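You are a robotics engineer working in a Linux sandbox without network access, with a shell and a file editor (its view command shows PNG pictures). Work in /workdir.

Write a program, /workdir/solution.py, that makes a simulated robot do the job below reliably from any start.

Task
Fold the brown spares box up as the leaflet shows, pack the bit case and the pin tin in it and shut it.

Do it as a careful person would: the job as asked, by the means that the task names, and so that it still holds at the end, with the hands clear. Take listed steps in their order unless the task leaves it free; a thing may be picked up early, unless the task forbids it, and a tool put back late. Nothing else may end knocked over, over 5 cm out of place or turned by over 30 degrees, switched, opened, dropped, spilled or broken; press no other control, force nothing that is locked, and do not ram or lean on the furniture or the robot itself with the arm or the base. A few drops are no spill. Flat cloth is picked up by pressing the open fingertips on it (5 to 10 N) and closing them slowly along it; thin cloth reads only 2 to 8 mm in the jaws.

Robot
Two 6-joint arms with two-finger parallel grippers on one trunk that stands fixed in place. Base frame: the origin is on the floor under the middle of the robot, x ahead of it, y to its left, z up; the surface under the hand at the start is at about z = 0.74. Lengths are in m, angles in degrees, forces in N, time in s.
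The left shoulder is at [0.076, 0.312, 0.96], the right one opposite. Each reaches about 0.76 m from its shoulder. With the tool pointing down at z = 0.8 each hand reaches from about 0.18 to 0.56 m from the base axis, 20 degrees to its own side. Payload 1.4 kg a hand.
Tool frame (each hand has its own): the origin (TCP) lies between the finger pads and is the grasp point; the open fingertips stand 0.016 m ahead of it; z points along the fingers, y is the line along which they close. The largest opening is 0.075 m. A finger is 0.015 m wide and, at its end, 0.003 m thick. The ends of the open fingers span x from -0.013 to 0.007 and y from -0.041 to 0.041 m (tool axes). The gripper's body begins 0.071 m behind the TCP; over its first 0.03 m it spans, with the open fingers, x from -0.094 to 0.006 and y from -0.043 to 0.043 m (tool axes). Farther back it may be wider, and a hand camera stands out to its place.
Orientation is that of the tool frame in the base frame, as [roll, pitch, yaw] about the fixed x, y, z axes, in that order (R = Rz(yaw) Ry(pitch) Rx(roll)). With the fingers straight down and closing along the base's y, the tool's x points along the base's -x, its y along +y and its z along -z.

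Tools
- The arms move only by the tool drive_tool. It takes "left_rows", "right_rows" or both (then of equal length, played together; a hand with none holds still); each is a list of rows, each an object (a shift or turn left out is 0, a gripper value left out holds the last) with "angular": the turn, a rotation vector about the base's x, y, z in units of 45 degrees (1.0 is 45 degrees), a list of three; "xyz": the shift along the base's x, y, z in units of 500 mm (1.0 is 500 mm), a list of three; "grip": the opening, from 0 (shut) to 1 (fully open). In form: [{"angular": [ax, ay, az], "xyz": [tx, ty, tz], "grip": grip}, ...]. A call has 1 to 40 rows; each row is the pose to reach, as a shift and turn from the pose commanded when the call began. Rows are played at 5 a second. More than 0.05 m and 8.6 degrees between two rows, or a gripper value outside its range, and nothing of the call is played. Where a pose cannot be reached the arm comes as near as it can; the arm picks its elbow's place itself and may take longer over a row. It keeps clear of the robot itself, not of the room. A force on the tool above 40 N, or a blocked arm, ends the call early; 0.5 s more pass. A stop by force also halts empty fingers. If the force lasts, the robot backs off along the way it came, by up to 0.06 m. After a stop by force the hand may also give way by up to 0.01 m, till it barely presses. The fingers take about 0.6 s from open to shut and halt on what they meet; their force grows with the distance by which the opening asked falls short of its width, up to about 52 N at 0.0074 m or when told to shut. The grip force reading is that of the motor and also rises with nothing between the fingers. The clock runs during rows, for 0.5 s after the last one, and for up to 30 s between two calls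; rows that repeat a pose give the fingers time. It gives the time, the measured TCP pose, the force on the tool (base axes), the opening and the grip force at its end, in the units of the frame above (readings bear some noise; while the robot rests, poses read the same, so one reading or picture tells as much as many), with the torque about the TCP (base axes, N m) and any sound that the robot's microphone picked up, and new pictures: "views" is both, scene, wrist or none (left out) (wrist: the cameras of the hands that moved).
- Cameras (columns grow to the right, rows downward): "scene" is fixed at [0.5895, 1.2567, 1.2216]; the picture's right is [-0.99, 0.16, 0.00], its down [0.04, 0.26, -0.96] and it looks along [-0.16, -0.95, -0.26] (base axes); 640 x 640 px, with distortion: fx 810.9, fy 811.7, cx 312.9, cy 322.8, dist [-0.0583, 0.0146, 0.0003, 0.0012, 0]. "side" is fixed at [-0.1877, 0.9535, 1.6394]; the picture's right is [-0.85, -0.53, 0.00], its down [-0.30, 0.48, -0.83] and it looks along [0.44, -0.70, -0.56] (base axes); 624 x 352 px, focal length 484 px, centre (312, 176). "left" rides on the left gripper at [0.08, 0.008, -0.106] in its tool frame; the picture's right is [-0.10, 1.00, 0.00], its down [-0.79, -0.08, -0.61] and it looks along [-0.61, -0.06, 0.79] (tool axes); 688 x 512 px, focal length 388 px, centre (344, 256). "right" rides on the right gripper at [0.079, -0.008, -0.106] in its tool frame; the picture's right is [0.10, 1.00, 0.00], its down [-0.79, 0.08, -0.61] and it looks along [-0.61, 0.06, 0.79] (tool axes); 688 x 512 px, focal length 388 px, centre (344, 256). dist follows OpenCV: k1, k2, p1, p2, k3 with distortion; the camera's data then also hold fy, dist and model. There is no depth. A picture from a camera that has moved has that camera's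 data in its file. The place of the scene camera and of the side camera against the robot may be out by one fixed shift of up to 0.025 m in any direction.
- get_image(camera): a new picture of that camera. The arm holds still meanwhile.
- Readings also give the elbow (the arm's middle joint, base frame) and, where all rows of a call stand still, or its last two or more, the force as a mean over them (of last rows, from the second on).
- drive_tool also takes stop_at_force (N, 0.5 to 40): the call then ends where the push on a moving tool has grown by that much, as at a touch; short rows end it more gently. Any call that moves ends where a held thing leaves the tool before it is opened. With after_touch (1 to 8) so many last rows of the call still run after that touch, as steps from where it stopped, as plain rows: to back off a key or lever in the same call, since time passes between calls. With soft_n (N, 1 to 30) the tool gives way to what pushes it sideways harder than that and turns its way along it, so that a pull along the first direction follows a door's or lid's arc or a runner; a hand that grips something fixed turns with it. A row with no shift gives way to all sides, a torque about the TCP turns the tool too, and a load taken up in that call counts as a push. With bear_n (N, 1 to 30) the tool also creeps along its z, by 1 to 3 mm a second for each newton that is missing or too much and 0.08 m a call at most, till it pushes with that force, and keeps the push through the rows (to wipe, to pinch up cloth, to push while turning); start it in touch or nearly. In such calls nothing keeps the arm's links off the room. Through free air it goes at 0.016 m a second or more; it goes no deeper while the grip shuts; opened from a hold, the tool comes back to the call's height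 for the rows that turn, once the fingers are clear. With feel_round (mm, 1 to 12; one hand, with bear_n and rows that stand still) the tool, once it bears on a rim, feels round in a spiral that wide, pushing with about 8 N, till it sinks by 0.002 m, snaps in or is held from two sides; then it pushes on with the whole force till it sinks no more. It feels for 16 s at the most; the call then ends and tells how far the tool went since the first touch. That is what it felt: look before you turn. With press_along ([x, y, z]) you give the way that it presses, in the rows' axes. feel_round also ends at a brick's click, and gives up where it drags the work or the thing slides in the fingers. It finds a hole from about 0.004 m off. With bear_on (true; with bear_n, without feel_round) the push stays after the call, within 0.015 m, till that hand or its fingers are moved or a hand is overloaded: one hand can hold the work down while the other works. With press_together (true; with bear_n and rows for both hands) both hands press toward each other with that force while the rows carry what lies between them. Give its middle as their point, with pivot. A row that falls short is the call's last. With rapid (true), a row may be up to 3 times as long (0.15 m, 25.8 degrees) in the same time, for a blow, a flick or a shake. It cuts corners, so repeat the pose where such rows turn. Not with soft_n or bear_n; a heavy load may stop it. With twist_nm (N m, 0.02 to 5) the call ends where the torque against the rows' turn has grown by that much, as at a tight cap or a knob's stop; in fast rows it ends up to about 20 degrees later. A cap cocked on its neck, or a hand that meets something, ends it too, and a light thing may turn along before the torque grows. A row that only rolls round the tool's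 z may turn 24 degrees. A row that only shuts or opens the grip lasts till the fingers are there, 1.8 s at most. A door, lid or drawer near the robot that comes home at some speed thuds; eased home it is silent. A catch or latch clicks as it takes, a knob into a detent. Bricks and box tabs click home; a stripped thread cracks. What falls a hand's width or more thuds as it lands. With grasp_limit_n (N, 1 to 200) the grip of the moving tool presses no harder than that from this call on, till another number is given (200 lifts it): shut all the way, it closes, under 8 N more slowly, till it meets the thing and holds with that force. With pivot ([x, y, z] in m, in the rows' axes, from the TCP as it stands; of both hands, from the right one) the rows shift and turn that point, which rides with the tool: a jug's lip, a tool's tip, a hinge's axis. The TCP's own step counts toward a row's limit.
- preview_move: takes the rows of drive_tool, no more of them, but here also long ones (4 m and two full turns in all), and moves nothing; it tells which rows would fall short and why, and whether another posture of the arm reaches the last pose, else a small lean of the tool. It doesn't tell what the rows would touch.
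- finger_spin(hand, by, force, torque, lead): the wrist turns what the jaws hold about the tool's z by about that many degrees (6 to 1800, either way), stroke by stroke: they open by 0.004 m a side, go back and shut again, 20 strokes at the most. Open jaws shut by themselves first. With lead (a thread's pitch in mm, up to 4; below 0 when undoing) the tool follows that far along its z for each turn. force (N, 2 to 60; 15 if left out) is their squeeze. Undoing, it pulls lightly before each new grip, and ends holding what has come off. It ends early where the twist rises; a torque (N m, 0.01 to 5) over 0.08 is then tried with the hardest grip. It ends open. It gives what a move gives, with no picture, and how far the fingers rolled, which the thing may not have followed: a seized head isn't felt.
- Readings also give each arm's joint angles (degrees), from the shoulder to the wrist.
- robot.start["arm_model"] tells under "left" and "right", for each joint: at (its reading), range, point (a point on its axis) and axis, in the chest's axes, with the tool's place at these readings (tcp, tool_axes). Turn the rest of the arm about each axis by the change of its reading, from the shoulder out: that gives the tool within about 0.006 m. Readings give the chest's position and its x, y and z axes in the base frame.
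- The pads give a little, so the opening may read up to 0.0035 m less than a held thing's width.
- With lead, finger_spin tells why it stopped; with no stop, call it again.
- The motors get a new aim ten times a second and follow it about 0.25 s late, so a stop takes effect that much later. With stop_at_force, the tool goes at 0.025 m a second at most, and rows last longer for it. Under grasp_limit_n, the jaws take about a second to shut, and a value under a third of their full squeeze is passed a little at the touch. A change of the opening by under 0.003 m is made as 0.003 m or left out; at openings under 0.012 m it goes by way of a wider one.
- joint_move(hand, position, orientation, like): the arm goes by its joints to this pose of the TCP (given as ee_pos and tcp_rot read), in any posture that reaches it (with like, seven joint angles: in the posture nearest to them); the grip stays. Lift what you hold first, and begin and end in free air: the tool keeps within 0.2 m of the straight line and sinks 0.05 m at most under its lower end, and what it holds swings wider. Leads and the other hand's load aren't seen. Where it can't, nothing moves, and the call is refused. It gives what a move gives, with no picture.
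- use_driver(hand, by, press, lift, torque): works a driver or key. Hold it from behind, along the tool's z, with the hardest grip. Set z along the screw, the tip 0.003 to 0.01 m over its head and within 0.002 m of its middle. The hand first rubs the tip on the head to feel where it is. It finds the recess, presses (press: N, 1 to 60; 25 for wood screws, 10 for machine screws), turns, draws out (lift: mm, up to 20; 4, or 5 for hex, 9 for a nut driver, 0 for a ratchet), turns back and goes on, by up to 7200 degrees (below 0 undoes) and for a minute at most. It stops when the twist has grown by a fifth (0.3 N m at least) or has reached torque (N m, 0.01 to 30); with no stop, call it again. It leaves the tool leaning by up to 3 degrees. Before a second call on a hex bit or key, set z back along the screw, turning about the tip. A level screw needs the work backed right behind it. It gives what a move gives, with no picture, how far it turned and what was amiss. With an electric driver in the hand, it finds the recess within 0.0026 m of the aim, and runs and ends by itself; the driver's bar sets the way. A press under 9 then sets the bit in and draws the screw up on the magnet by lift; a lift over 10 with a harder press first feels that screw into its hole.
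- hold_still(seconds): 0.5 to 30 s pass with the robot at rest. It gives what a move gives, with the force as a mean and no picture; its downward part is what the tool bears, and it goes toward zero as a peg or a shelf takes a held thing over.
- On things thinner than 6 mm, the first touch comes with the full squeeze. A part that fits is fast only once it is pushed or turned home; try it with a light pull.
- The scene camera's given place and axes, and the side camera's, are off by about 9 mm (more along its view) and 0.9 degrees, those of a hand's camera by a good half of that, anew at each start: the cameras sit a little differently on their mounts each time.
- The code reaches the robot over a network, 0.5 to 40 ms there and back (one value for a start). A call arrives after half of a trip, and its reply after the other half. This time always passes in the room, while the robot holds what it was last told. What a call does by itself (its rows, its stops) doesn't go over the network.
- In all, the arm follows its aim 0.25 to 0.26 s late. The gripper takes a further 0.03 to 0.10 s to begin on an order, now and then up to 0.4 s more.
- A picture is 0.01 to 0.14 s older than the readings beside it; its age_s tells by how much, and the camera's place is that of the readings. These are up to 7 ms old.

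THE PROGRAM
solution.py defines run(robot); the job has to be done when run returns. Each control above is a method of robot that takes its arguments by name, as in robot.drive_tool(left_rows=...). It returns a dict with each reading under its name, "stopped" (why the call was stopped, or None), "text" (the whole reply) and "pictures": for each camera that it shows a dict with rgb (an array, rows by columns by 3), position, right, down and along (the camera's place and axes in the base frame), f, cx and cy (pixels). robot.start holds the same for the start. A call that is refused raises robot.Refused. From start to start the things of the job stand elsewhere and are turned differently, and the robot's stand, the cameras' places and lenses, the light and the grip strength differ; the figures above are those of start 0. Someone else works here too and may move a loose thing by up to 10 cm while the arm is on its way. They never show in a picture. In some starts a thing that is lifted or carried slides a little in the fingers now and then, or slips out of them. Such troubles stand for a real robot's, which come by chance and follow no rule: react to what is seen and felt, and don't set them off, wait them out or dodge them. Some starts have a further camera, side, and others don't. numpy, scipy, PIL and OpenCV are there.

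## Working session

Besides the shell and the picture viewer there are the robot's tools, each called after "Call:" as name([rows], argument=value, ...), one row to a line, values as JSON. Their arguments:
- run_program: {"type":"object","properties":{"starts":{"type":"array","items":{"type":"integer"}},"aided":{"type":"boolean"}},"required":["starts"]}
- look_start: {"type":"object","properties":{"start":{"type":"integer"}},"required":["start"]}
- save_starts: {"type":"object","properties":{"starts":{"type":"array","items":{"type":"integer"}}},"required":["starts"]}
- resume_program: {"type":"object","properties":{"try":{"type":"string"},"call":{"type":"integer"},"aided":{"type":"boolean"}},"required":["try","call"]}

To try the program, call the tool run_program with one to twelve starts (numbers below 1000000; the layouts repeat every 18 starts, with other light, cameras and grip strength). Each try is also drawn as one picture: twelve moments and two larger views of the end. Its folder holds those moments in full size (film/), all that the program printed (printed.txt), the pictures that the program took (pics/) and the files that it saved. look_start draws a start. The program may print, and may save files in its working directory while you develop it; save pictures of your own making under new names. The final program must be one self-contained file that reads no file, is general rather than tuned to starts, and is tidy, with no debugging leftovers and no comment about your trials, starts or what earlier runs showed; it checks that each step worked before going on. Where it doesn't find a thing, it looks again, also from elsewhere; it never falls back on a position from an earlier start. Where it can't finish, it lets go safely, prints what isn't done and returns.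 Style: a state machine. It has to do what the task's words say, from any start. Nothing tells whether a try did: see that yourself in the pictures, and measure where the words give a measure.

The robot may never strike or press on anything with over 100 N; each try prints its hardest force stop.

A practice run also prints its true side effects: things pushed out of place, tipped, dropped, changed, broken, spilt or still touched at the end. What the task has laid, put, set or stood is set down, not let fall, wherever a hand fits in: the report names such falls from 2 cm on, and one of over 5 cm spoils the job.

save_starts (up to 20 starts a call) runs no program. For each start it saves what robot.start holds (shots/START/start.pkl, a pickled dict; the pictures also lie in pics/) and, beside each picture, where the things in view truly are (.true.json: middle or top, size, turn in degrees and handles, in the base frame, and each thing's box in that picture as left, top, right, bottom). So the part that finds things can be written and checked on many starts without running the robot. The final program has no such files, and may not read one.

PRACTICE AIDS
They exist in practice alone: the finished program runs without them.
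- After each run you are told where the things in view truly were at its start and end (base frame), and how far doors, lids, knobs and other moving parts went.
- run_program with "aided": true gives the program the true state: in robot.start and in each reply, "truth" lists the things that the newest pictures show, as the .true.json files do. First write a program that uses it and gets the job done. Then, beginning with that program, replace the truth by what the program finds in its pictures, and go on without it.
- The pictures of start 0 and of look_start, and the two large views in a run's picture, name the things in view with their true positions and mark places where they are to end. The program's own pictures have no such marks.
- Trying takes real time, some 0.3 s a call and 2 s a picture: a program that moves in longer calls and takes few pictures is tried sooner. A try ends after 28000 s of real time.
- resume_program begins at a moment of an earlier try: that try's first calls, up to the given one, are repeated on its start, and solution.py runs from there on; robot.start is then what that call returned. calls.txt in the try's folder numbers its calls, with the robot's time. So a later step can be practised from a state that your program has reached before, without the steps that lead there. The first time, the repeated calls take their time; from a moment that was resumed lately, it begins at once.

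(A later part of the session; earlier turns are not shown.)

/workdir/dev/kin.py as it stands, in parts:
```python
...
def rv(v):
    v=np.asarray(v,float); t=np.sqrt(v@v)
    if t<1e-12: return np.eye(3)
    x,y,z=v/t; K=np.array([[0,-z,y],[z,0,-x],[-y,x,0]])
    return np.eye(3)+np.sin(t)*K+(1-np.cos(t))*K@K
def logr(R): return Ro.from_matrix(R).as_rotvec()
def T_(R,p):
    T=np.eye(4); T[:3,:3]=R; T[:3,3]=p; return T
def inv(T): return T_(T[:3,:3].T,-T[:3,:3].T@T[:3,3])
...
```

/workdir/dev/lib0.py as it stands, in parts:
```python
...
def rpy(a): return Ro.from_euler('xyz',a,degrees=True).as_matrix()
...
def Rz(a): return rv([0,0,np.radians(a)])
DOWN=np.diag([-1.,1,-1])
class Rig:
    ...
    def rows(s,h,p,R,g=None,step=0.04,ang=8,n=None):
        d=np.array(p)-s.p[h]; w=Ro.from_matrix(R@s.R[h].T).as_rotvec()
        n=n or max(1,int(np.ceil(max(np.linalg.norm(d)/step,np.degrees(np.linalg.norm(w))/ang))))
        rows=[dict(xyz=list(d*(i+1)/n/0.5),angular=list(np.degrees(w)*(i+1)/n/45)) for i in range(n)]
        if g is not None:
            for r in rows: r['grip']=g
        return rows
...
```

```bash
cd /workdir; python3 -c "
import pickle,cv2,numpy as np
D=pickle.load(open('runs/003_start1/cal.pkl','rb'))['data']
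ims=[cv2.resize(d['pic']['rgb'],(258,192),interpolation=cv2.INTER_AREA) for d in D]
W=np.vstack([np.hstack(ims[i*8:i*8+8]) for i in range(6)])
cv2.imwrite('/tmp/v.png',W[...,::-1])
print(D[0]['o']['text']); print({k:v for k,v in D[0]['pic'].items() if k!='rgb'})
"
```

```text
t: 4.3
left_ee_pos: [0.4104, 0.0041, 0.8777]
left_tcp_rot: [176.5, 3.1, 56.2]
left_force: [-4.2, 3.3, -0.8]
left_moment: [-0.05, 0.02, 0.02]
left_grip_width: 0.0749
left_gripper_force: 0.0
left_joint angles: [44.7, 42.6, 0.0, 69.1, 64.2, 87.7, -78.9]
left_elbow: [0.2012, 0.16, 1.1538]
right_ee_pos: [0.2212, -0.4215, 0.9998]
right_tcp_rot: [-179.7, 14.6, 179.8]
right_force: [-0.1, -1.2, 0.2]
right_moment: [-0.03, 0.02, -0.01]
right_grip_width: 0.0749
right_gripper_force: 0.0
right_joint angles: [-36.6, -18.4, 0.0, 114.4, 72.0, 81.6, -35.5]
right_elbow: [0.009, -0.262, 1.2111]
chest position: [0.0, -0.0001, 0.9599]
chest axes: [[1.0, -0.0002, 0.0], [0.0002, 1.0, 0.0], [0.0, 0.0, 1.0]]
head pan, tilt: [-9.5, 64.5]
{'position': array([0.4597, 0.0738, 0.9793]), 'right': array([ 0.7731, -0.6309,  0.0651]), 'down': array([-0.5131, -0.5617,  0.649 ]), 'along': array([-0.3728, -0.5352, -0.758 ]), 'f': 387.7, 'cx': 344.0, 'cy': 256.0, 'age_s': 0.035}
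```

View /tmp/v.png

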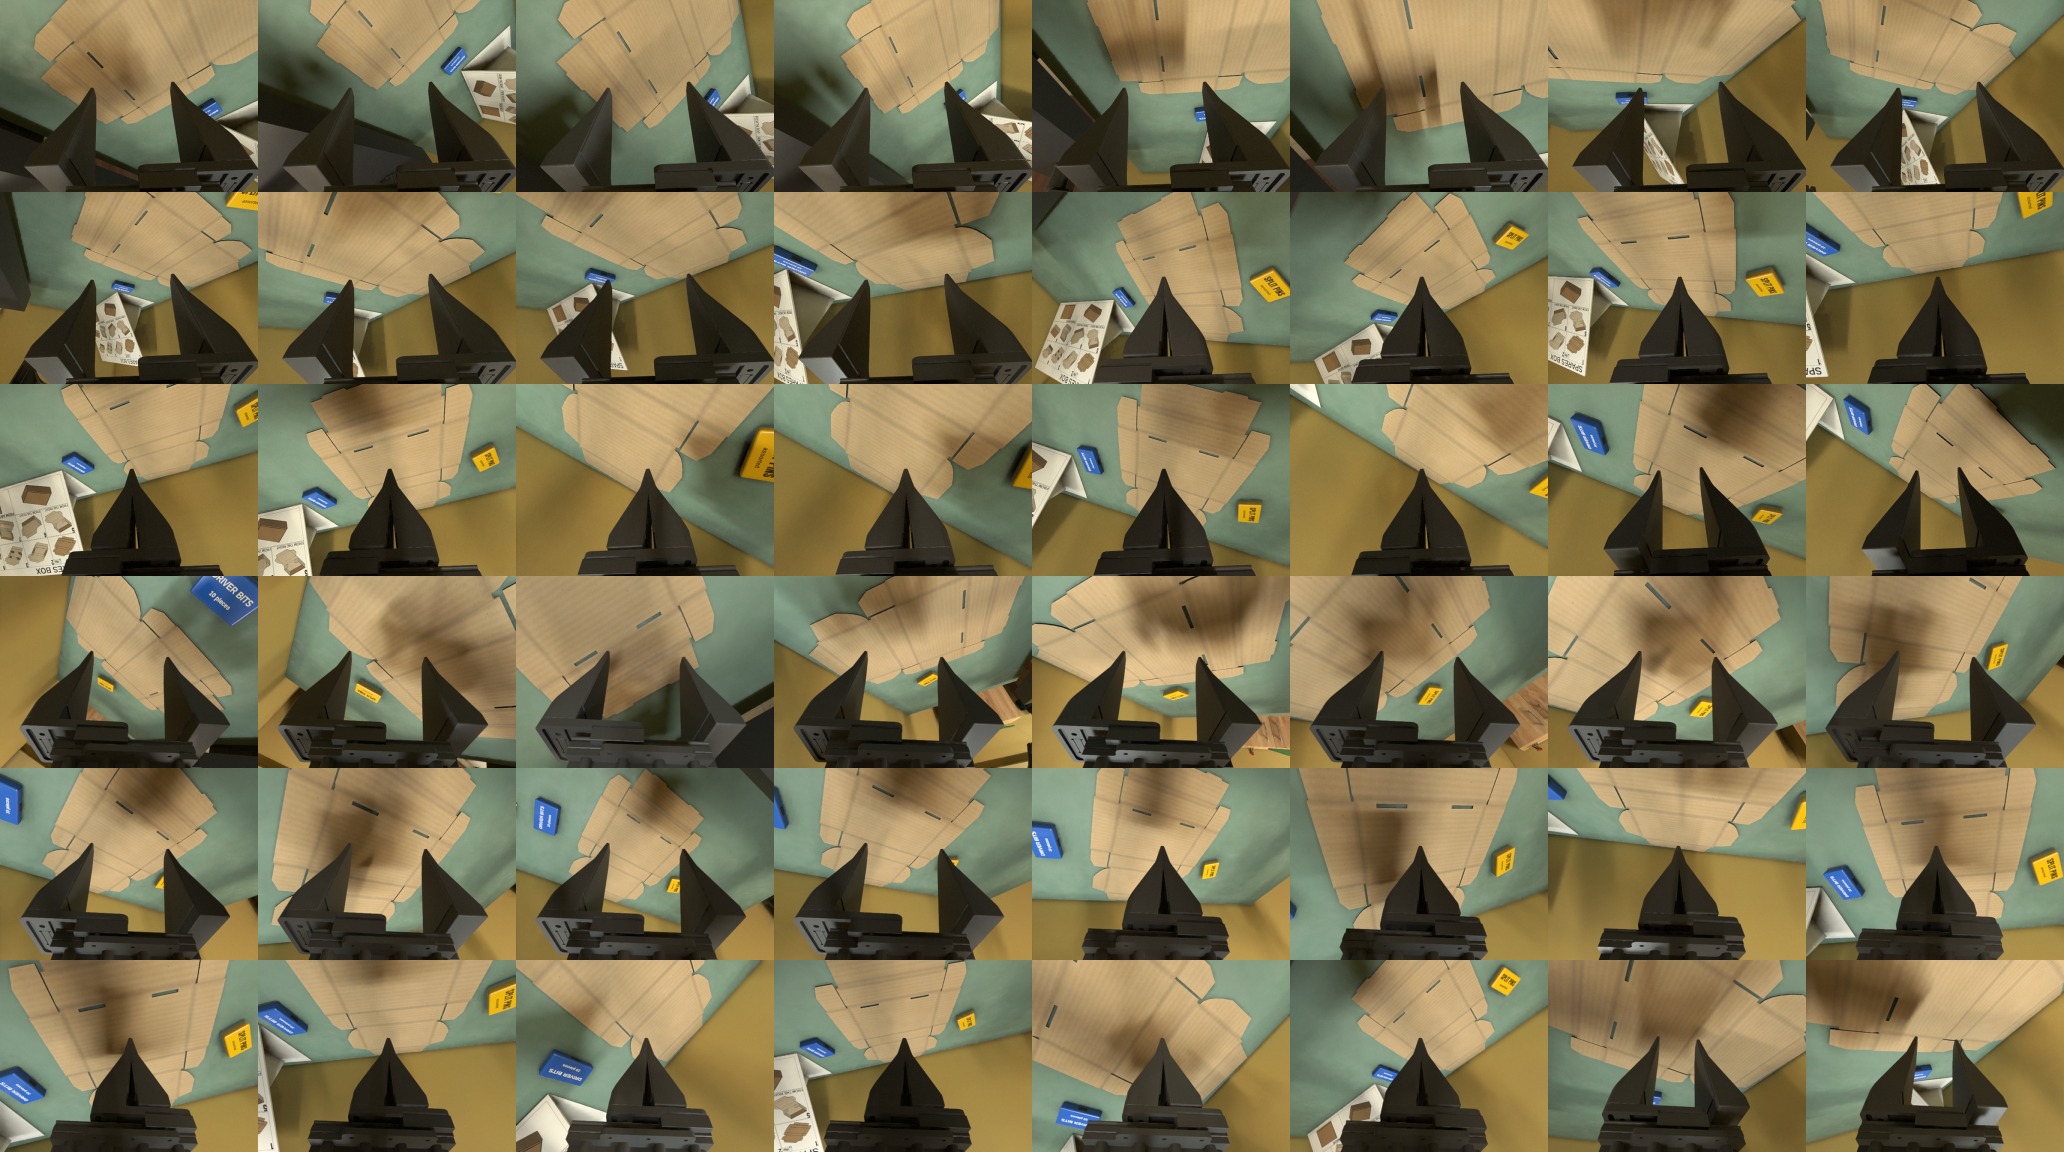

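```bash
cd /workdir; cat > /tmp/a.py <<'E'
import sys; sys.path.insert(0,'dev')
from kin import *; from lib0 import Rx,Ry,Rz,DOWN,rpy
import pickle,cv2
P=pickle.load(open('runs/003_start1/cal.pkl','rb')); D=P['data']
B=T_(Rz(-3.6),[0.407,-0.049,0.743])
def camT(p): return T_(np.array([p['right'],p['down'],p['along']]).T,p['position'])
def rect(p,C,S=2000):
    us=np.arange(-0.18,0.28,1/S); vs=np.arange(0.16,-0.16,-1/S)
    U,V=np.meshgrid(us,vs); X=np.stack([U,V,0*U,0*U+1],-1)@(inv(C)@B).T
    return cv2.remap(p['rgb'],(X[...,0]/X[...,2]*p['f']+p['cx']).astype('f4'),(X[...,1]/X[...,2]*p['f']+p['cy']).astype('f4'),cv2.INTER_LINEAR)
ims=[rect(D[i]['pic'],camT(D[i]['pic'])) for i in (7,20,34,45)]
for im in ims:
    for u in (-0.111,-.104,-.0615,.0615,.104,.217): cv2.line(im,(int((u+.18)*2000),0),(int((u+.18)*2000),640),(255,0,0),1)
    for v in (-.0915,.0915): cv2.line(im,(0,int((.16-v)*2000)),(920,int((.16-v)*2000)),(255,0,0),1)
cv2.imwrite('/tmp/v.png',np.vstack([np.hstack(ims[:2]),np.hstack(ims[2:])])[...,::-1])
for i in (0,5,23,24,40):
    d=D[i];h=d['h']; o=d['o']
    print(np.round(inv(T_(rpy(o[h+'_tcp_rot']),o[h+'_ee_pos']))@camT(d['pic']),4)[:3].tolist())
E
python3 /tmp/a.py
```

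```text
[[-0.0976, -0.7862, -0.6102, 0.0797], [0.9952, -0.0766, -0.0604, 0.0087], [0.0008, -0.6132, 0.7899, -0.1057]]
[[-0.0979, -0.7866, -0.6096, 0.0794], [0.9952, -0.0758, -0.062, 0.0084], [0.0025, -0.6127, 0.7903, -0.1062]]
[[-0.0964, -0.788, -0.6079, 0.0792], [0.9954, -0.0771, -0.0579, 0.0075], [-0.0014, -0.6108, 0.7918, -0.1056]]
[[0.0983, -0.7867, -0.6094, 0.0798], [0.9952, 0.0765, 0.0616, -0.009], [-0.0019, -0.6125, 0.7905, -0.1052]]
[[0.0972, -0.7883, -0.6076, 0.0783], [0.9952, 0.0778, 0.0583, -0.007], [0.0012, -0.6104, 0.7921, -0.1058]]
```

View /tmp/v.png

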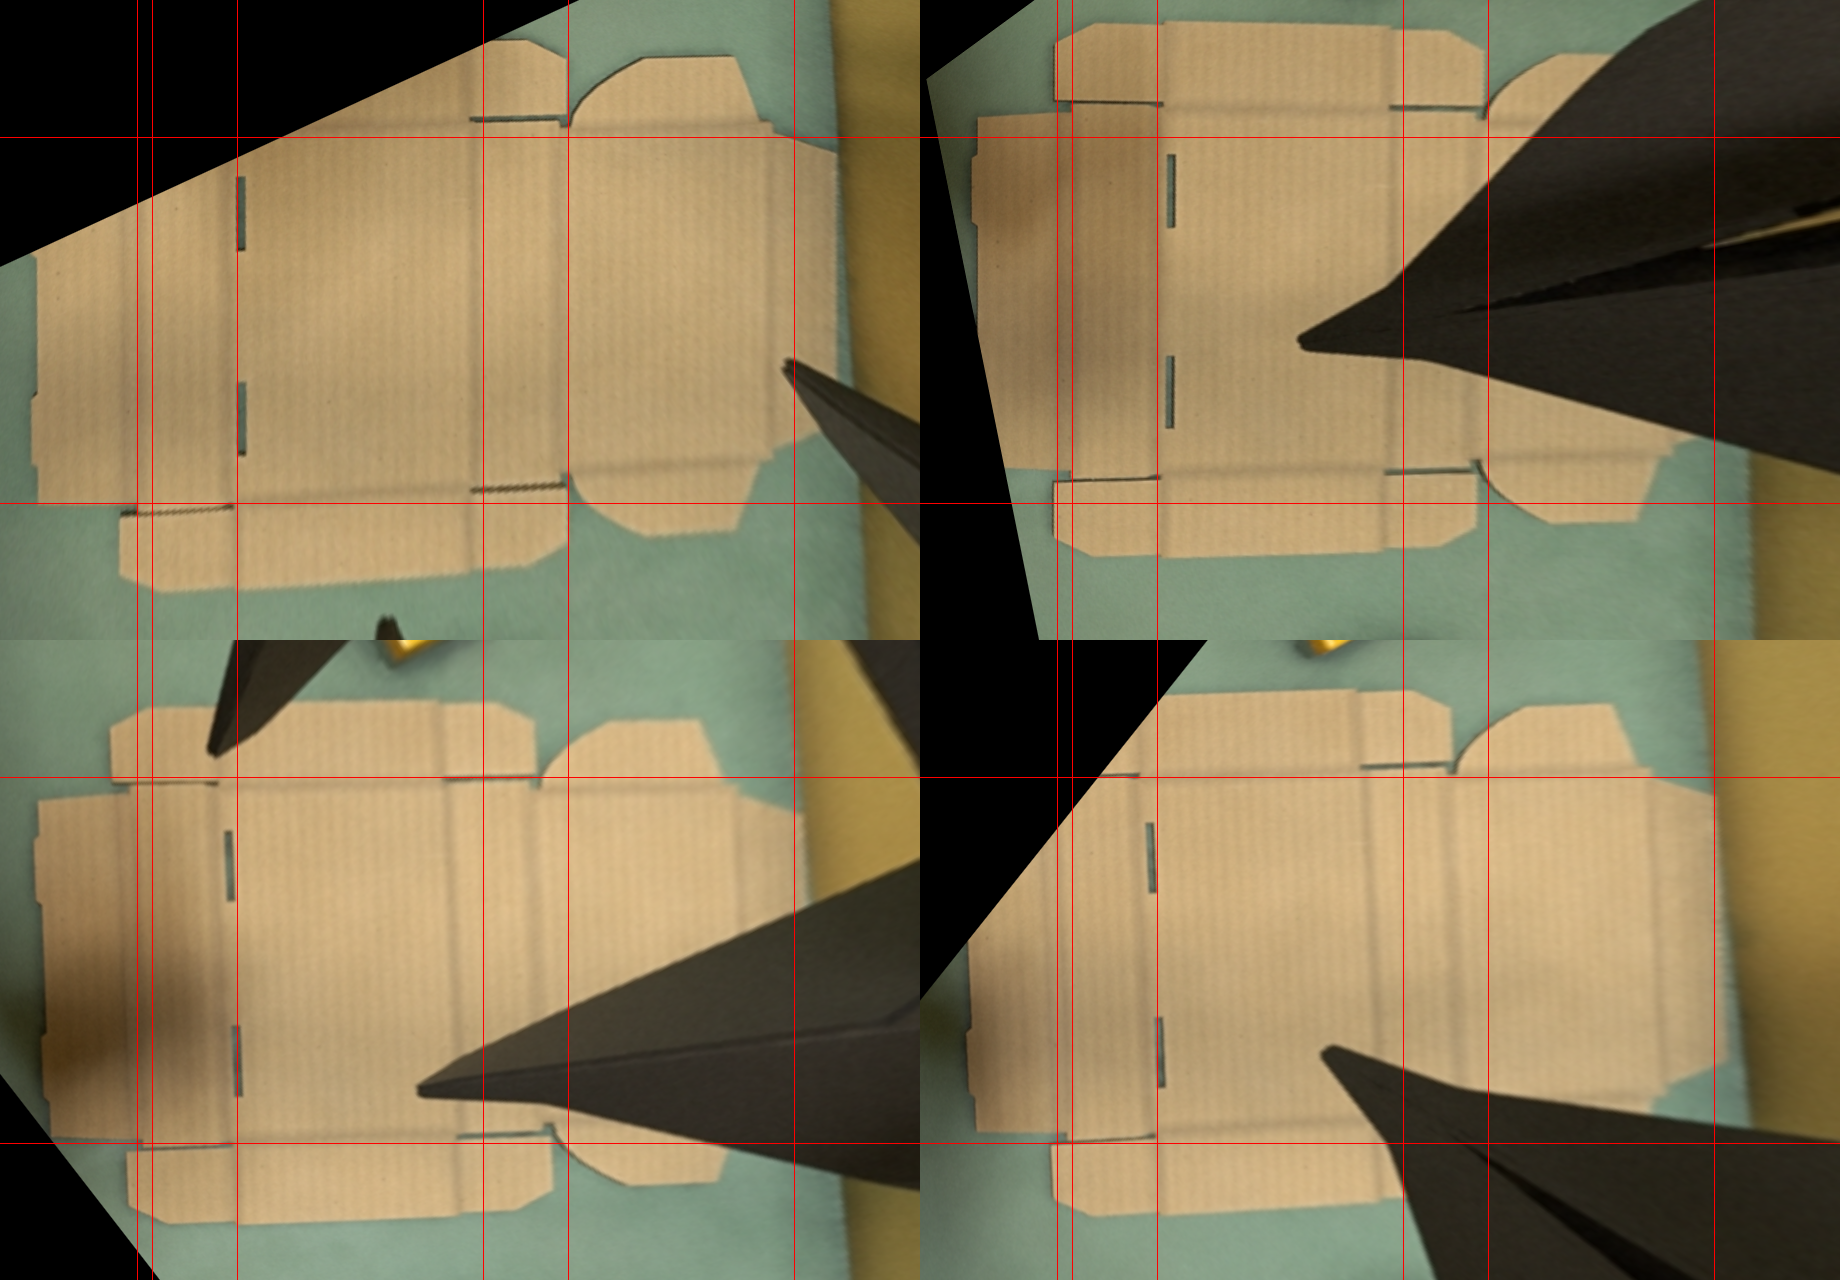

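```bash
cd /workdir; cat > /tmp/a.py <<'E'
import json,glob,numpy as np,collections
acc=collections.defaultdict(list)
for s in range(18):
    seen={}
    for f in glob.glob(f'shots/{s}/pics/*.true.json'):
        for t in json.load(open(f))['things']: seen[t['name']]=t
    b=seen['brown spares box']; c=np.array(b['centre'][:2])
    parts={k[17:]:t for k,t in seen.items() if 'pivot' in t}
    if len(parts)<6: continue
    a=np.radians(b['yaw']+90)
    # refine the turn by symmetry of the centre-line parts
    def loc(p,a): d=np.array(p[:2])-c; return np.array([d@[np.cos(a),np.sin(a)],d@[-np.sin(a),np.cos(a)]])*1000
    mid=[loc(t[k],a) for n,t in parts.items() if 'left' not in n and 'right' not in n for k in('pivot','centre')]
    mid=np.array(mid); a+=np.polyfit(mid[:,0],mid[:,1],1)[0]
    for n,t in parts.items():
        for k in('pivot','centre','handles'):
            if k in t:
                p=loc(t[k][0] if k=='handles' else t[k],a)
                if 'right' in n: p[1]*=-1
                acc[n.replace('left ','').replace('right ',''),k].append(p)
for k,v in sorted(acc.items()): print(k,np.round(np.mean(v,0),2),np.round(np.std(v,0),2),len(v))
E
python3 /tmp/a.py
```

```text
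('back ear', 'centre') [ 82.62 112.91] [0.37 0.5 ] 24
('back ear', 'handles') [100.75 106.28] [0.32 2.37] 24
('back ear', 'pivot') [ 58.23 113.85] [0.43 0.4 ] 24
('back wall', 'centre') [ 8.334e+01 -5.000e-02] [0.32 0.32] 15
('back wall', 'pivot') [61.66 -0.08] [0.41 0.47] 15
('front ear', 'centre') [-85.19 112.94] [0.42 0.46] 28
('front ear', 'handles') [-106.12  106.4 ] [0.32 2.43] 28
('front ear', 'pivot') [-58.05 113.77] [0.41 0.36] 28
('front wall', 'centre') [-83.21  -0.09] [0.27 0.39] 15
('front wall', 'pivot') [-61.51  -0.15] [0.45 0.25] 15
('inner wall', 'centre') [-1.324e+02 -1.000e-02] [0.25 0.4 ] 15
('inner wall', 'handles') [-145.66   -0.17] [0.32 0.43] 15
('inner wall', 'pivot') [-111.32   -0.13] [0.33 0.39] 15
('lid', 'centre') [ 1.6133e+02 -1.1000e-01] [0.37 0.33] 11
('lid', 'pivot') [104.46  -0.14] [0.26 0.29] 11
('lid flap', 'centre') [234.92   0.3 ] [0.31 0.03] 2
('lid flap', 'handles') [2.4497e+02 1.8000e-01] [0.31 0.18] 2
('lid flap', 'pivot') [ 2.179e+02 -2.100e-01] [0.31 0.23] 2
('lid wing', 'centre') [163.96 102.67] [0.41 0.43] 18
('lid wing', 'handles') [173.78 114.02] [0.4  0.37] 18
('lid wing', 'pivot') [161.46  86.96] [0.33 0.43] 18
('side', 'centre') [3.0000e-02 1.1321e+02] [0.46 0.32] 30
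('side', 'pivot') [8.000e-02 9.152e+01] [0.45 0.42] 30
('wall top', 'centre') [-1.0798e+02 -5.0000e-02] [0.33 0.28] 15
('wall top', 'pivot') [-1.0463e+02 -7.0000e-02] [0.35 0.4 ] 15
```

```bash
cd /workdir; cat > dev/flat.py <<'E'
import sys; sys.path.insert(0,'dev')
from kin import *; from lib0 import Rx,Ry,Rz,DOWN,rpy
import pickle,cv2
from scipy.ndimage import map_coordinates, gaussian_filter1d
def camT(p):
    U,_,V=np.linalg.svd(np.array([p['right'],p['down'],p['along']]).T); return T_(U@V,p['position'])
HALF=np.array([(-153.5,0),(-153.5,32),(-156.3,34),(-156.3,66),(-153.5,68),(-153.5,87),(-104.6,87.5),(-104.6,91),(-61,91),(-58.2,93),(-112.2,93),(-112.2,122),(-93,133),(-58.2,133),(-58.2,134.8),(58.2,134.8),(58.2,133),(89,133),(107,122),(107,94),(58.2,94),(61,91),(104.5,91),(104.5,87),(107,87),(112,98),(125,110),(145,118.4),(198,118.4),(210,88),(218,88),(218,84),(252,73),(252,0)])
SLOT=np.array([(-56.5,32),(-52.5,32),(-52.5,69),(-56.5,69),(-56.5,32)])
def samples(half=HALF,slot=SLOT,sp=3):
    P=[];N=[];I=[]
    for j,poly in enumerate((half,slot)):
        for i,(a,b) in enumerate(zip(poly[:-1],poly[1:])):
            L=np.linalg.norm(b-a)
            if L<7: continue
            n=int((L-3)/sp)+1; t=(b-a)/L
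            for s in np.linspace(2,L-2,n):
                for m in (1,-1):
                    P.append((a+t*s)*[1,m]); N.append(np.array([-t[1],t[0]])*[1,m]); I.append(j*100+i)
    z=np.zeros((len(P),1))
    return np.hstack([P,z])/1000,np.hstack([N,z]),np.array(I)
def proj(p,X): return X[...,:2]/X[...,2:]*p['f']+[p['cx'],p['cy']]
def fit(p,M,P,N,ranges=(40,30,20,12,8,5,3,3),ret=False):
    """M: box (top face) in camera"""
    im=p['rgb'].astype('f4'); sm=cv2.GaussianBlur(im,(0,0),0.7)
    ch=cv2.GaussianBlur((sm[...,0]-sm[...,1])/(sm.sum(2)+30),(0,0),1.0)*1000
    dark=cv2.dilate(cv2.morphologyEx((sm.max(2)<85).astype('u1'),cv2.MORPH_OPEN,np.ones((7,7))),np.ones((9,9)))
    for r in ranges:
        X=P@M[:3,:3].T+M[:3,3]; x=proj(p,X)
        t=proj(p,X+np.cross([0,0,1],N)@M[:3,:3].T*1e-3)-x; n=np.c_[t[:,1],-t[:,0]]; n/=np.linalg.norm(n,axis=1)[:,None]
        n*=np.sign(((proj(p,X+N@M[:3,:3].T*1e-3)-x)*n).sum(1))[:,None]
        s=np.arange(-r-1,r+1.01,0.5); Q=x[:,None]+s[None,:,None]*n[:,None]
        F=ch if r>8 else sm[...,0]
        prof=map_coordinates(F,[Q[...,1],Q[...,0]],order=1,mode='nearest')
        g=prof[:,:-4]-prof[:,4:]; ss=s[2:-2]
        i=np.clip((g*np.exp(-0.5*(ss/r)**2)).argmax(1),1,len(ss)-2); k=np.arange(len(i))
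        a,b,c=g[k,i-1],g[k,i],g[k,i+1]; d=ss[i]+0.5*np.clip(0.5*(a-c)/np.minimum(a-2*b+c,-1e-6),-1,1)
        y=x+d[:,None]*n
        ok=(X[:,2]>0.03)&(y[:,0]>3)&(y[:,0]<684)&(y[:,1]>3)&(y[:,1]<508)&(b>(25 if r>8 else 15))
        ok[ok]&=dark[y[ok,1].astype(int),y[ok,0].astype(int)]==0
        if ok.sum()<20: return None
        for it in range(6):
            X=P[ok]@M[:3,:3].T+M[:3,3]; e=((y[ok]-proj(p,X))*n[ok]).sum(1)
            G=p['f']/X[:,2:]*np.c_[n[ok],-(n[ok]*X[:,:2]).sum(1)/X[:,2]]
            J=np.hstack([G,np.cross(X,G)]); w=1/(1+(e/(max(r/6,0.5)))**2)
            H=J.T@(J*w[:,None])+np.diag([1e4]*3+[1e3]*3)*(r>8)
            dx=np.linalg.solve(H,J.T@(w*e)); M=T_(rv(dx[3:]),dx[:3])@M
    inl=np.abs(e)<1
    if ret: return M,ok,y,n,e,H
    return M,inl.sum(),ok.sum(),np.sqrt(np.mean(e[inl]**2))
def rect(p,M,S=4000):
    us=np.arange(-0.165,0.26,1/S); vs=np.arange(0.145,-0.14501,-1/S)
    U,V=np.meshgrid(us,vs); X=np.stack([U,V,0*U,0*U+1],-1)@M.T
    return cv2.remap(p['rgb'],(X[...,0]/X[...,2]*p['f']+p['cx']).astype('f4'),(X[...,1]/X[...,2]*p['f']+p['cy']).astype('f4'),cv2.INTER_CUBIC),X[...,2]
E
cat > /tmp/a.py <<'E'
import sys; sys.path.insert(0,'dev')
from flat import *
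D=pickle.load(open('runs/003_start1/cal.pkl','rb'))['data']
B=T_(Rz(-3.6),[0.407,-0.049,0.743])
P,N,I=samples(); acc=0;wt=0; Ms={}
for i,d in enumerate(D):
    p=d['pic']; M0=inv(camT(p))@B; r=fit(p,M0,P,N)
    if r is None: print(i,None); continue
    M=r[0]; C=B@inv(M); C0=camT(p)
    print(i,r[1],r[2],round(r[3],2),np.round((C[:3,3]-C0[:3,3])*1000,1),np.round(np.degrees(logr(C[:3,:3]@C0[:3,:3].T)),1))
    if r[1]>0.6*r[2] and r[1]>120:
        Ms[i]=M
        im,z=rect(p,M); w=cv2.erode(cv2.morphologyEx((im.max(2)>70).astype('u1'),cv2.MORPH_CLOSE,np.ones((25,25))),np.ones((21,21)))/z**4
        acc=acc+im*w[...,None]; wt=wt+w
pickle.dump(Ms,open('/tmp/Ms.pkl','wb'))
acc=acc+acc[::-1]; wt=wt+wt[::-1]
im=(acc/(wt[...,None]+1e-9)).astype('u1')[:600].copy()
for poly in (HALF,SLOT): cv2.polylines(im,[np.int32(np.c_[(poly[:,0]+165)*4,(145-poly[:,1])*4]*16)],False,(255,0,0),1,shift=4)
cv2.imwrite('/tmp/v.png',im[...,::-1])
E
python3 /tmp/a.py
```

```text
0 195 350 0.49 [-6.1 -8.8 -1. ] [-0.1 -2.1 -0.6]
1 229 347 0.41 [-4.8 -9.9  5.1] [-0.2 -1.8  0.2]
2 199 349 0.46 [-12.7  -6.9  -0. ] [-0.5 -2.1  0.3]
3 251 402 0.49 [-11.8  -8.1   2.3] [-0.6 -2.2  0. ]
4 177 259 0.45 [-8.1 -2.8 -3.4] [-0.7 -2.5 -0.4]
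5 142 183 0.34 [-8.3  6.7 -8. ] [-3.  -1.4 -1.4]
6 190 243 0.38 [-5.6  1.5 -4.6] [-0.5 -2.7  0.5]
7 306 441 0.47 [-7.5 -5.4 -4.4] [-0.3 -2.8 -0.7]
8 333 465 0.5 [-7.9 -3.3 -3.6] [-0.4 -2.7 -0.1]
9 263 360 0.49 [-12.3  -6.6  -8.1] [-0.6 -3.   0.3]
10 264 379 0.44 [-9.6 -8.3 -7.8] [-1.3 -2.6  0.4]
11 159 199 0.51 [-4.8 -4.7 -7.2] [-0.6 -2.7 -0.8]
12 285 454 0.46 [-10.5  -6.4  -4.2] [ 0.  -2.7 -0.4]
13 323 494 0.44 [-13.   -7.4  -7.6] [-1.4 -2.  -0.1]
14 323 428 0.47 [-7.6 -5.3 -6. ] [-0.7 -2.8  0.1]
15 220 288 0.48 [-12.6 -12.1  -6.5] [-0.8 -2.6  0.7]
16 284 402 0.54 [-11.1  -2.9  -7.8] [-2.2 -1.8 -0.9]
17 299 457 0.44 [-10.7  -8.5  -8.2] [-1.4 -2.1 -0. ]
18 120 189 0.26 [-11.  -5.  -4.] [-0.  -3.3  0.5]
19 132 188 0.31 [-11.4  -4.6  -8.1] [-0.7 -3.4 -0.6]
20 289 440 0.47 [-9.3 -7.3 -4.7] [-1.4 -2.  -0.2]
21 159 255 0.38 [-12.2  -9.6  -5.6] [-0.9 -3.1 -0. ]
22 254 310 0.44 [ -8.9 -15.7  -7. ] [-0.8 -2.3  0.5]
23 294 456 0.45 [ -8.7 -10.9  -1.1] [-1.8 -1.8  0. ]
24 339 459 0.42 [-11.5  -6.7   5.7] [ 0.3  0.1 -2.2]
25 161 219 0.35 [-8.2 -6.8  5.3] [-0.1  0.5 -2. ]
26 101 134 0.4 [-5.1 13.9 13.1] [-2.3 -1.9 -1.6]
27 293 385 0.43 [-3.8 -5.9  8.5] [-0.7  0.1 -2. ]
28 263 353 0.37 [-11.6  -2.    5.6] [ 0.4 -0.6 -2.3]
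29 211 269 0.54 [-2.1 -2.5  8.2] [-0.8 -0.5 -1.2]
30 190 305 0.48 [-7.2 -0.8  7.3] [-0.3 -0.8 -1.6]
31 186 283 0.55 [-3.7 -5.5  3.6] [-0.1 -0.6 -1.7]
32 298 438 0.5 [-8.  -1.3  7. ] [ 0.4 -1.  -1.9]
33 183 310 0.44 [-1.3 -5.1  5.4] [-0.1 -0.2 -1.1]
34 329 496 0.48 [-7.4 -0.2  5.3] [ 0.3 -1.7 -1.9]
35 295 422 0.51 [-8.3 -3.2  3.8] [ 1.1 -1.2 -1.9]
36 267 404 0.39 [-8.3 -2.2  3.5] [ 0.5 -1.5 -2.1]
37 209 325 0.46 [-4.2 -2.5  5.1] [-0.1 -0.4 -1.7]
38 175 286 0.4 [-13.6   6.3   0.9] [ 1.1 -2.2 -1.6]
39 220 334 0.45 [-2.8 12.   4.9] [-1.9 -1.7 -2.4]
40 202 352 0.45 [-5.4  9.2  6.3] [-1.6 -1.4 -2.4]
41 201 308 0.35 [-12.5   4.7   3.6] [ 0.9 -2.1 -1.9]
42 185 256 0.32 [-9.5  0.7  4.5] [-0.3 -1.  -2.6]
43 327 496 0.43 [-8.3  2.6  4.5] [ 1.3 -1.7 -2.1]
44 171 210 0.39 [-5.4  0.3  4.5] [-0.8 -1.5 -1.5]
45 273 380 0.39 [-4.   8.9  5.7] [-0.4 -1.7 -2.9]
46 204 275 0.46 [-4.7  6.5  1. ] [-1.3 -2.7 -2. ]
47 180 212 0.34 [ 6.8 14.6 11.2] [ 0.1 -1.1 -4. ]
```

View /tmp/v.png

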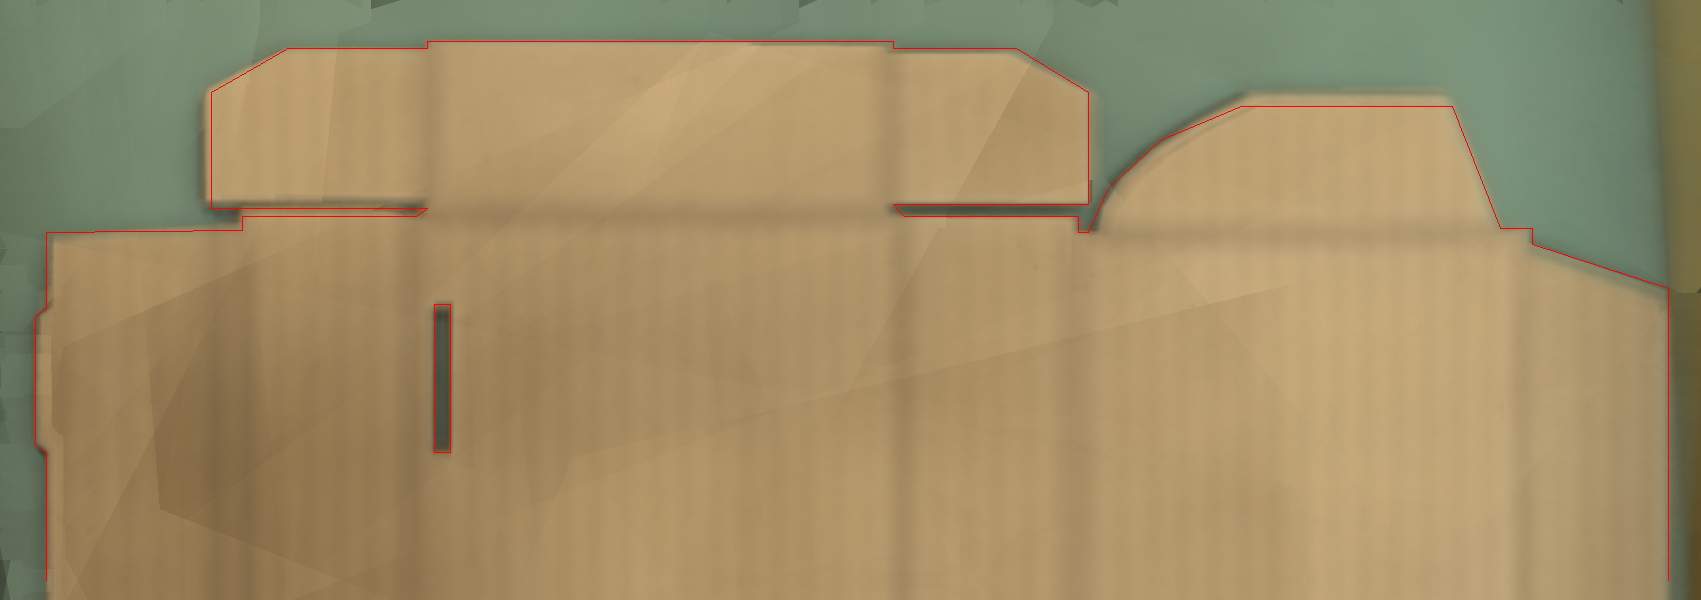

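```bash
cd /workdir; cat > /tmp/a.py <<'E'
import sys; sys.path.insert(0,'dev')
from flat import *
import flat
D=pickle.load(open('runs/003_start1/cal.pkl','rb'))['data']
Ms=pickle.load(open('/tmp/Ms.pkl','rb'))
half=np.array([(-153,0),(-153,33),(-156.3,35),(-156.3,66),(-153,68),(-153,87),(-104.6,88),(-104.6,92.5),(-58.5,92.5),(-58.2,94.5),(-113,94.5),(-113,122),(-93,133),(-58.2,133),(-58.2,134.8),(58.2,134.8),(58.2,133),(89,133),(107,122),(107,94.5),(58.2,94.5),(61,91),(104.5,91),(104.5,87),(107,87),(110,94),(116,102),(128,112),(146,121),(197,121),(210,88),(218,88),(218,83),(252,71),(252,0)],float)
slot=SLOT.astype(float).copy()
for it in range(6):
    P,N,I=samples(half,slot,2); off=[[] for _ in P]
    for i,M in Ms.items():
        p=D[i]['pic']; r=fit(p,M,P,N,ranges=(6,4,3),ret=True); M,ok,y,n,e,H=r; Ms[i]=M
        ray=np.c_[(y[ok]-[p['cx'],p['cy']])/p['f'],np.ones(ok.sum())]; C=inv(M); d=ray@C[:3,:3].T; X=C[:3,3]-d*(C[2,3]/d[:,2:])
        o=((X-P[ok])*N[ok]).sum(1)*1000
        for k,oo,ee in zip(np.where(ok)[0],o,e):
            if abs(oo/ee)<0.9: off[k].append(oo)
    for j,poly in enumerate((half,slot)):
        A=np.eye(poly.size)*0.3; rows=[A]; rhs=[np.zeros(poly.size)]
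        for k in np.where(I//100==j)[0]:
            if len(off[k])<3: continue
            i=I[k]%100; m=np.sign(P[k,1]); a,b=poly[i],poly[i+1]; s=((P[k,:2]*1000*[1,m]-a)@(b-a))/((b-a)@(b-a)); nn=N[k,:2]*[1,m]
            r=np.zeros((len(poly),2)); r[i]=(1-s)*nn; r[i+1]=s*nn; rows.append(r.reshape(1,-1)); rhs.append([np.median(off[k])])
        poly+=np.linalg.lstsq(np.vstack(rows),np.concatenate(rhs),rcond=None)[0].reshape(-1,2)
    half[[0,-1],1]=0
print(np.round(half,1).tolist(),np.round(slot,1).tolist())
acc=0;wt=0
for i,M in Ms.items():
    p=D[i]['pic']; r=fit(p,M,P,N,ranges=(3,3)); print(r[1],r[2],round(r[3],2),end=' | ')
    im,z=rect(p,M); w=cv2.erode(cv2.morphologyEx((im.max(2)>70).astype('u1'),cv2.MORPH_CLOSE,np.ones((25,25))),np.ones((21,21)))/z**4
    acc=acc+im*w[...,None]; wt=wt+w
pickle.dump(Ms,open('/tmp/Ms.pkl','wb'))
acc=acc+acc[::-1]; wt=wt+wt[::-1]
im=(acc/(wt[...,None]+1e-9))
from scipy.signal import find_peaks
g=im[400:580,:,0].mean(0); g=gaussian_filter1d(g,5)-gaussian_filter1d(g,30); print('creases u',find_peaks(-g,height=2)[0]/4-165)
g=im[:,500:850,0].mean(1); g=gaussian_filter1d(g,5)-gaussian_filter1d(g,30); print('creases v',145-find_peaks(-g,height=2)[0]/4)
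g=im[:,1250:1450,0].mean(1); g=gaussian_filter1d(g,5)-gaussian_filter1d(g,30); print('creases v',145-find_peaks(-g,height=2)[0]/4)
g=im[70:180,:,0].mean(0); g=gaussian_filter1d(g,5)-gaussian_filter1d(g,30); print('creases u',find_peaks(-g,height=2)[0]/4-165)
im=im.astype('u1')[:600].copy(); im0=im.copy()
for poly in (half,slot): cv2.polylines(im,[np.int32(np.c_[(poly[:,0]+165)*4,(145-poly[:,1])*4]*16)],False,(255,0,0),1,shift=4)
cv2.imwrite('/tmp/v.png',np.vstack([im[:480],im0[:480]])[...,::-1])
E
python3 /tmp/a.py
```

```text
[[-152.4, 0.0], [-152.5, 33.0], [-155.4, 35.0], [-155.5, 66.0], [-152.5, 68.0], [-152.5, 86.1], [-104.6, 89.1], [-104.6, 93.3], [-58.5, 92.5], [-58.2, 94.8], [-114.2, 94.9], [-114.2, 122.7], [-94.0, 132.8], [-58.2, 132.6], [-58.2, 134.6], [58.2, 134.4], [58.2, 132.5], [88.2, 132.5], [108.1, 122.5], [108.2, 94.7], [58.2, 94.7], [61.0, 91.6], [104.5, 91.6], [104.5, 87.0], [109.8, 86.0], [111.8, 94.1], [117.2, 101.9], [128.5, 111.3], [148.3, 121.9], [196.7, 121.9], [210.0, 87.7], [218.0, 87.6], [217.7, 82.1], [251.8, 70.4], [252.0, 0.0]] [[-56.5, 32.0], [-52.8, 32.0], [-52.9, 69.0], [-57.3, 69.0], [-57.3, 32.0]]
525 527 0.24 | 599 599 0.24 | 381 382 0.21 | 275 276 0.22 | 358 358 0.22 | 664 666 0.24 | 710 714 0.24 | 555 560 0.24 | 585 586 0.2 | 316 316 0.19 | 676 676 0.2 | 735 736 0.21 | 675 683 0.23 | 445 445 0.18 | 588 589 0.2 | 676 677 0.19 | 299 300 0.18 | 676 677 0.19 | 373 373 0.18 | 500 503 0.2 | 684 691 0.25 | 677 695 0.26 | 333 334 0.28 | 595 603 0.29 | 544 558 0.33 | 394 396 0.3 | 468 471 0.28 | 424 430 0.27 | 680 682 0.23 | 734 736 0.21 | 633 635 0.2 | 634 637 0.2 | 502 508 0.25 | 416 418 0.23 | 554 556 0.21 | 450 450 0.15 | 374 374 0.15 | 731 734 0.22 | 337 340 0.2 | 572 573 0.17 | 411 413 0.25 | 330 331 0.21 | creases u [-156.25 -125.75 -111.5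  -103.5   -62.5   -55.     21.5    28.75   60.5
  103.75  146.25  153.75  215.75  255.5 ]
creases v [ 136.75   91.25  -91.25 -136.75]
creases v [ 124.25   86.75  -86.75 -124.25]
creases u [-116.    -79.75  -58.25   57.5    88.5   111.    206.    250.  ]
```

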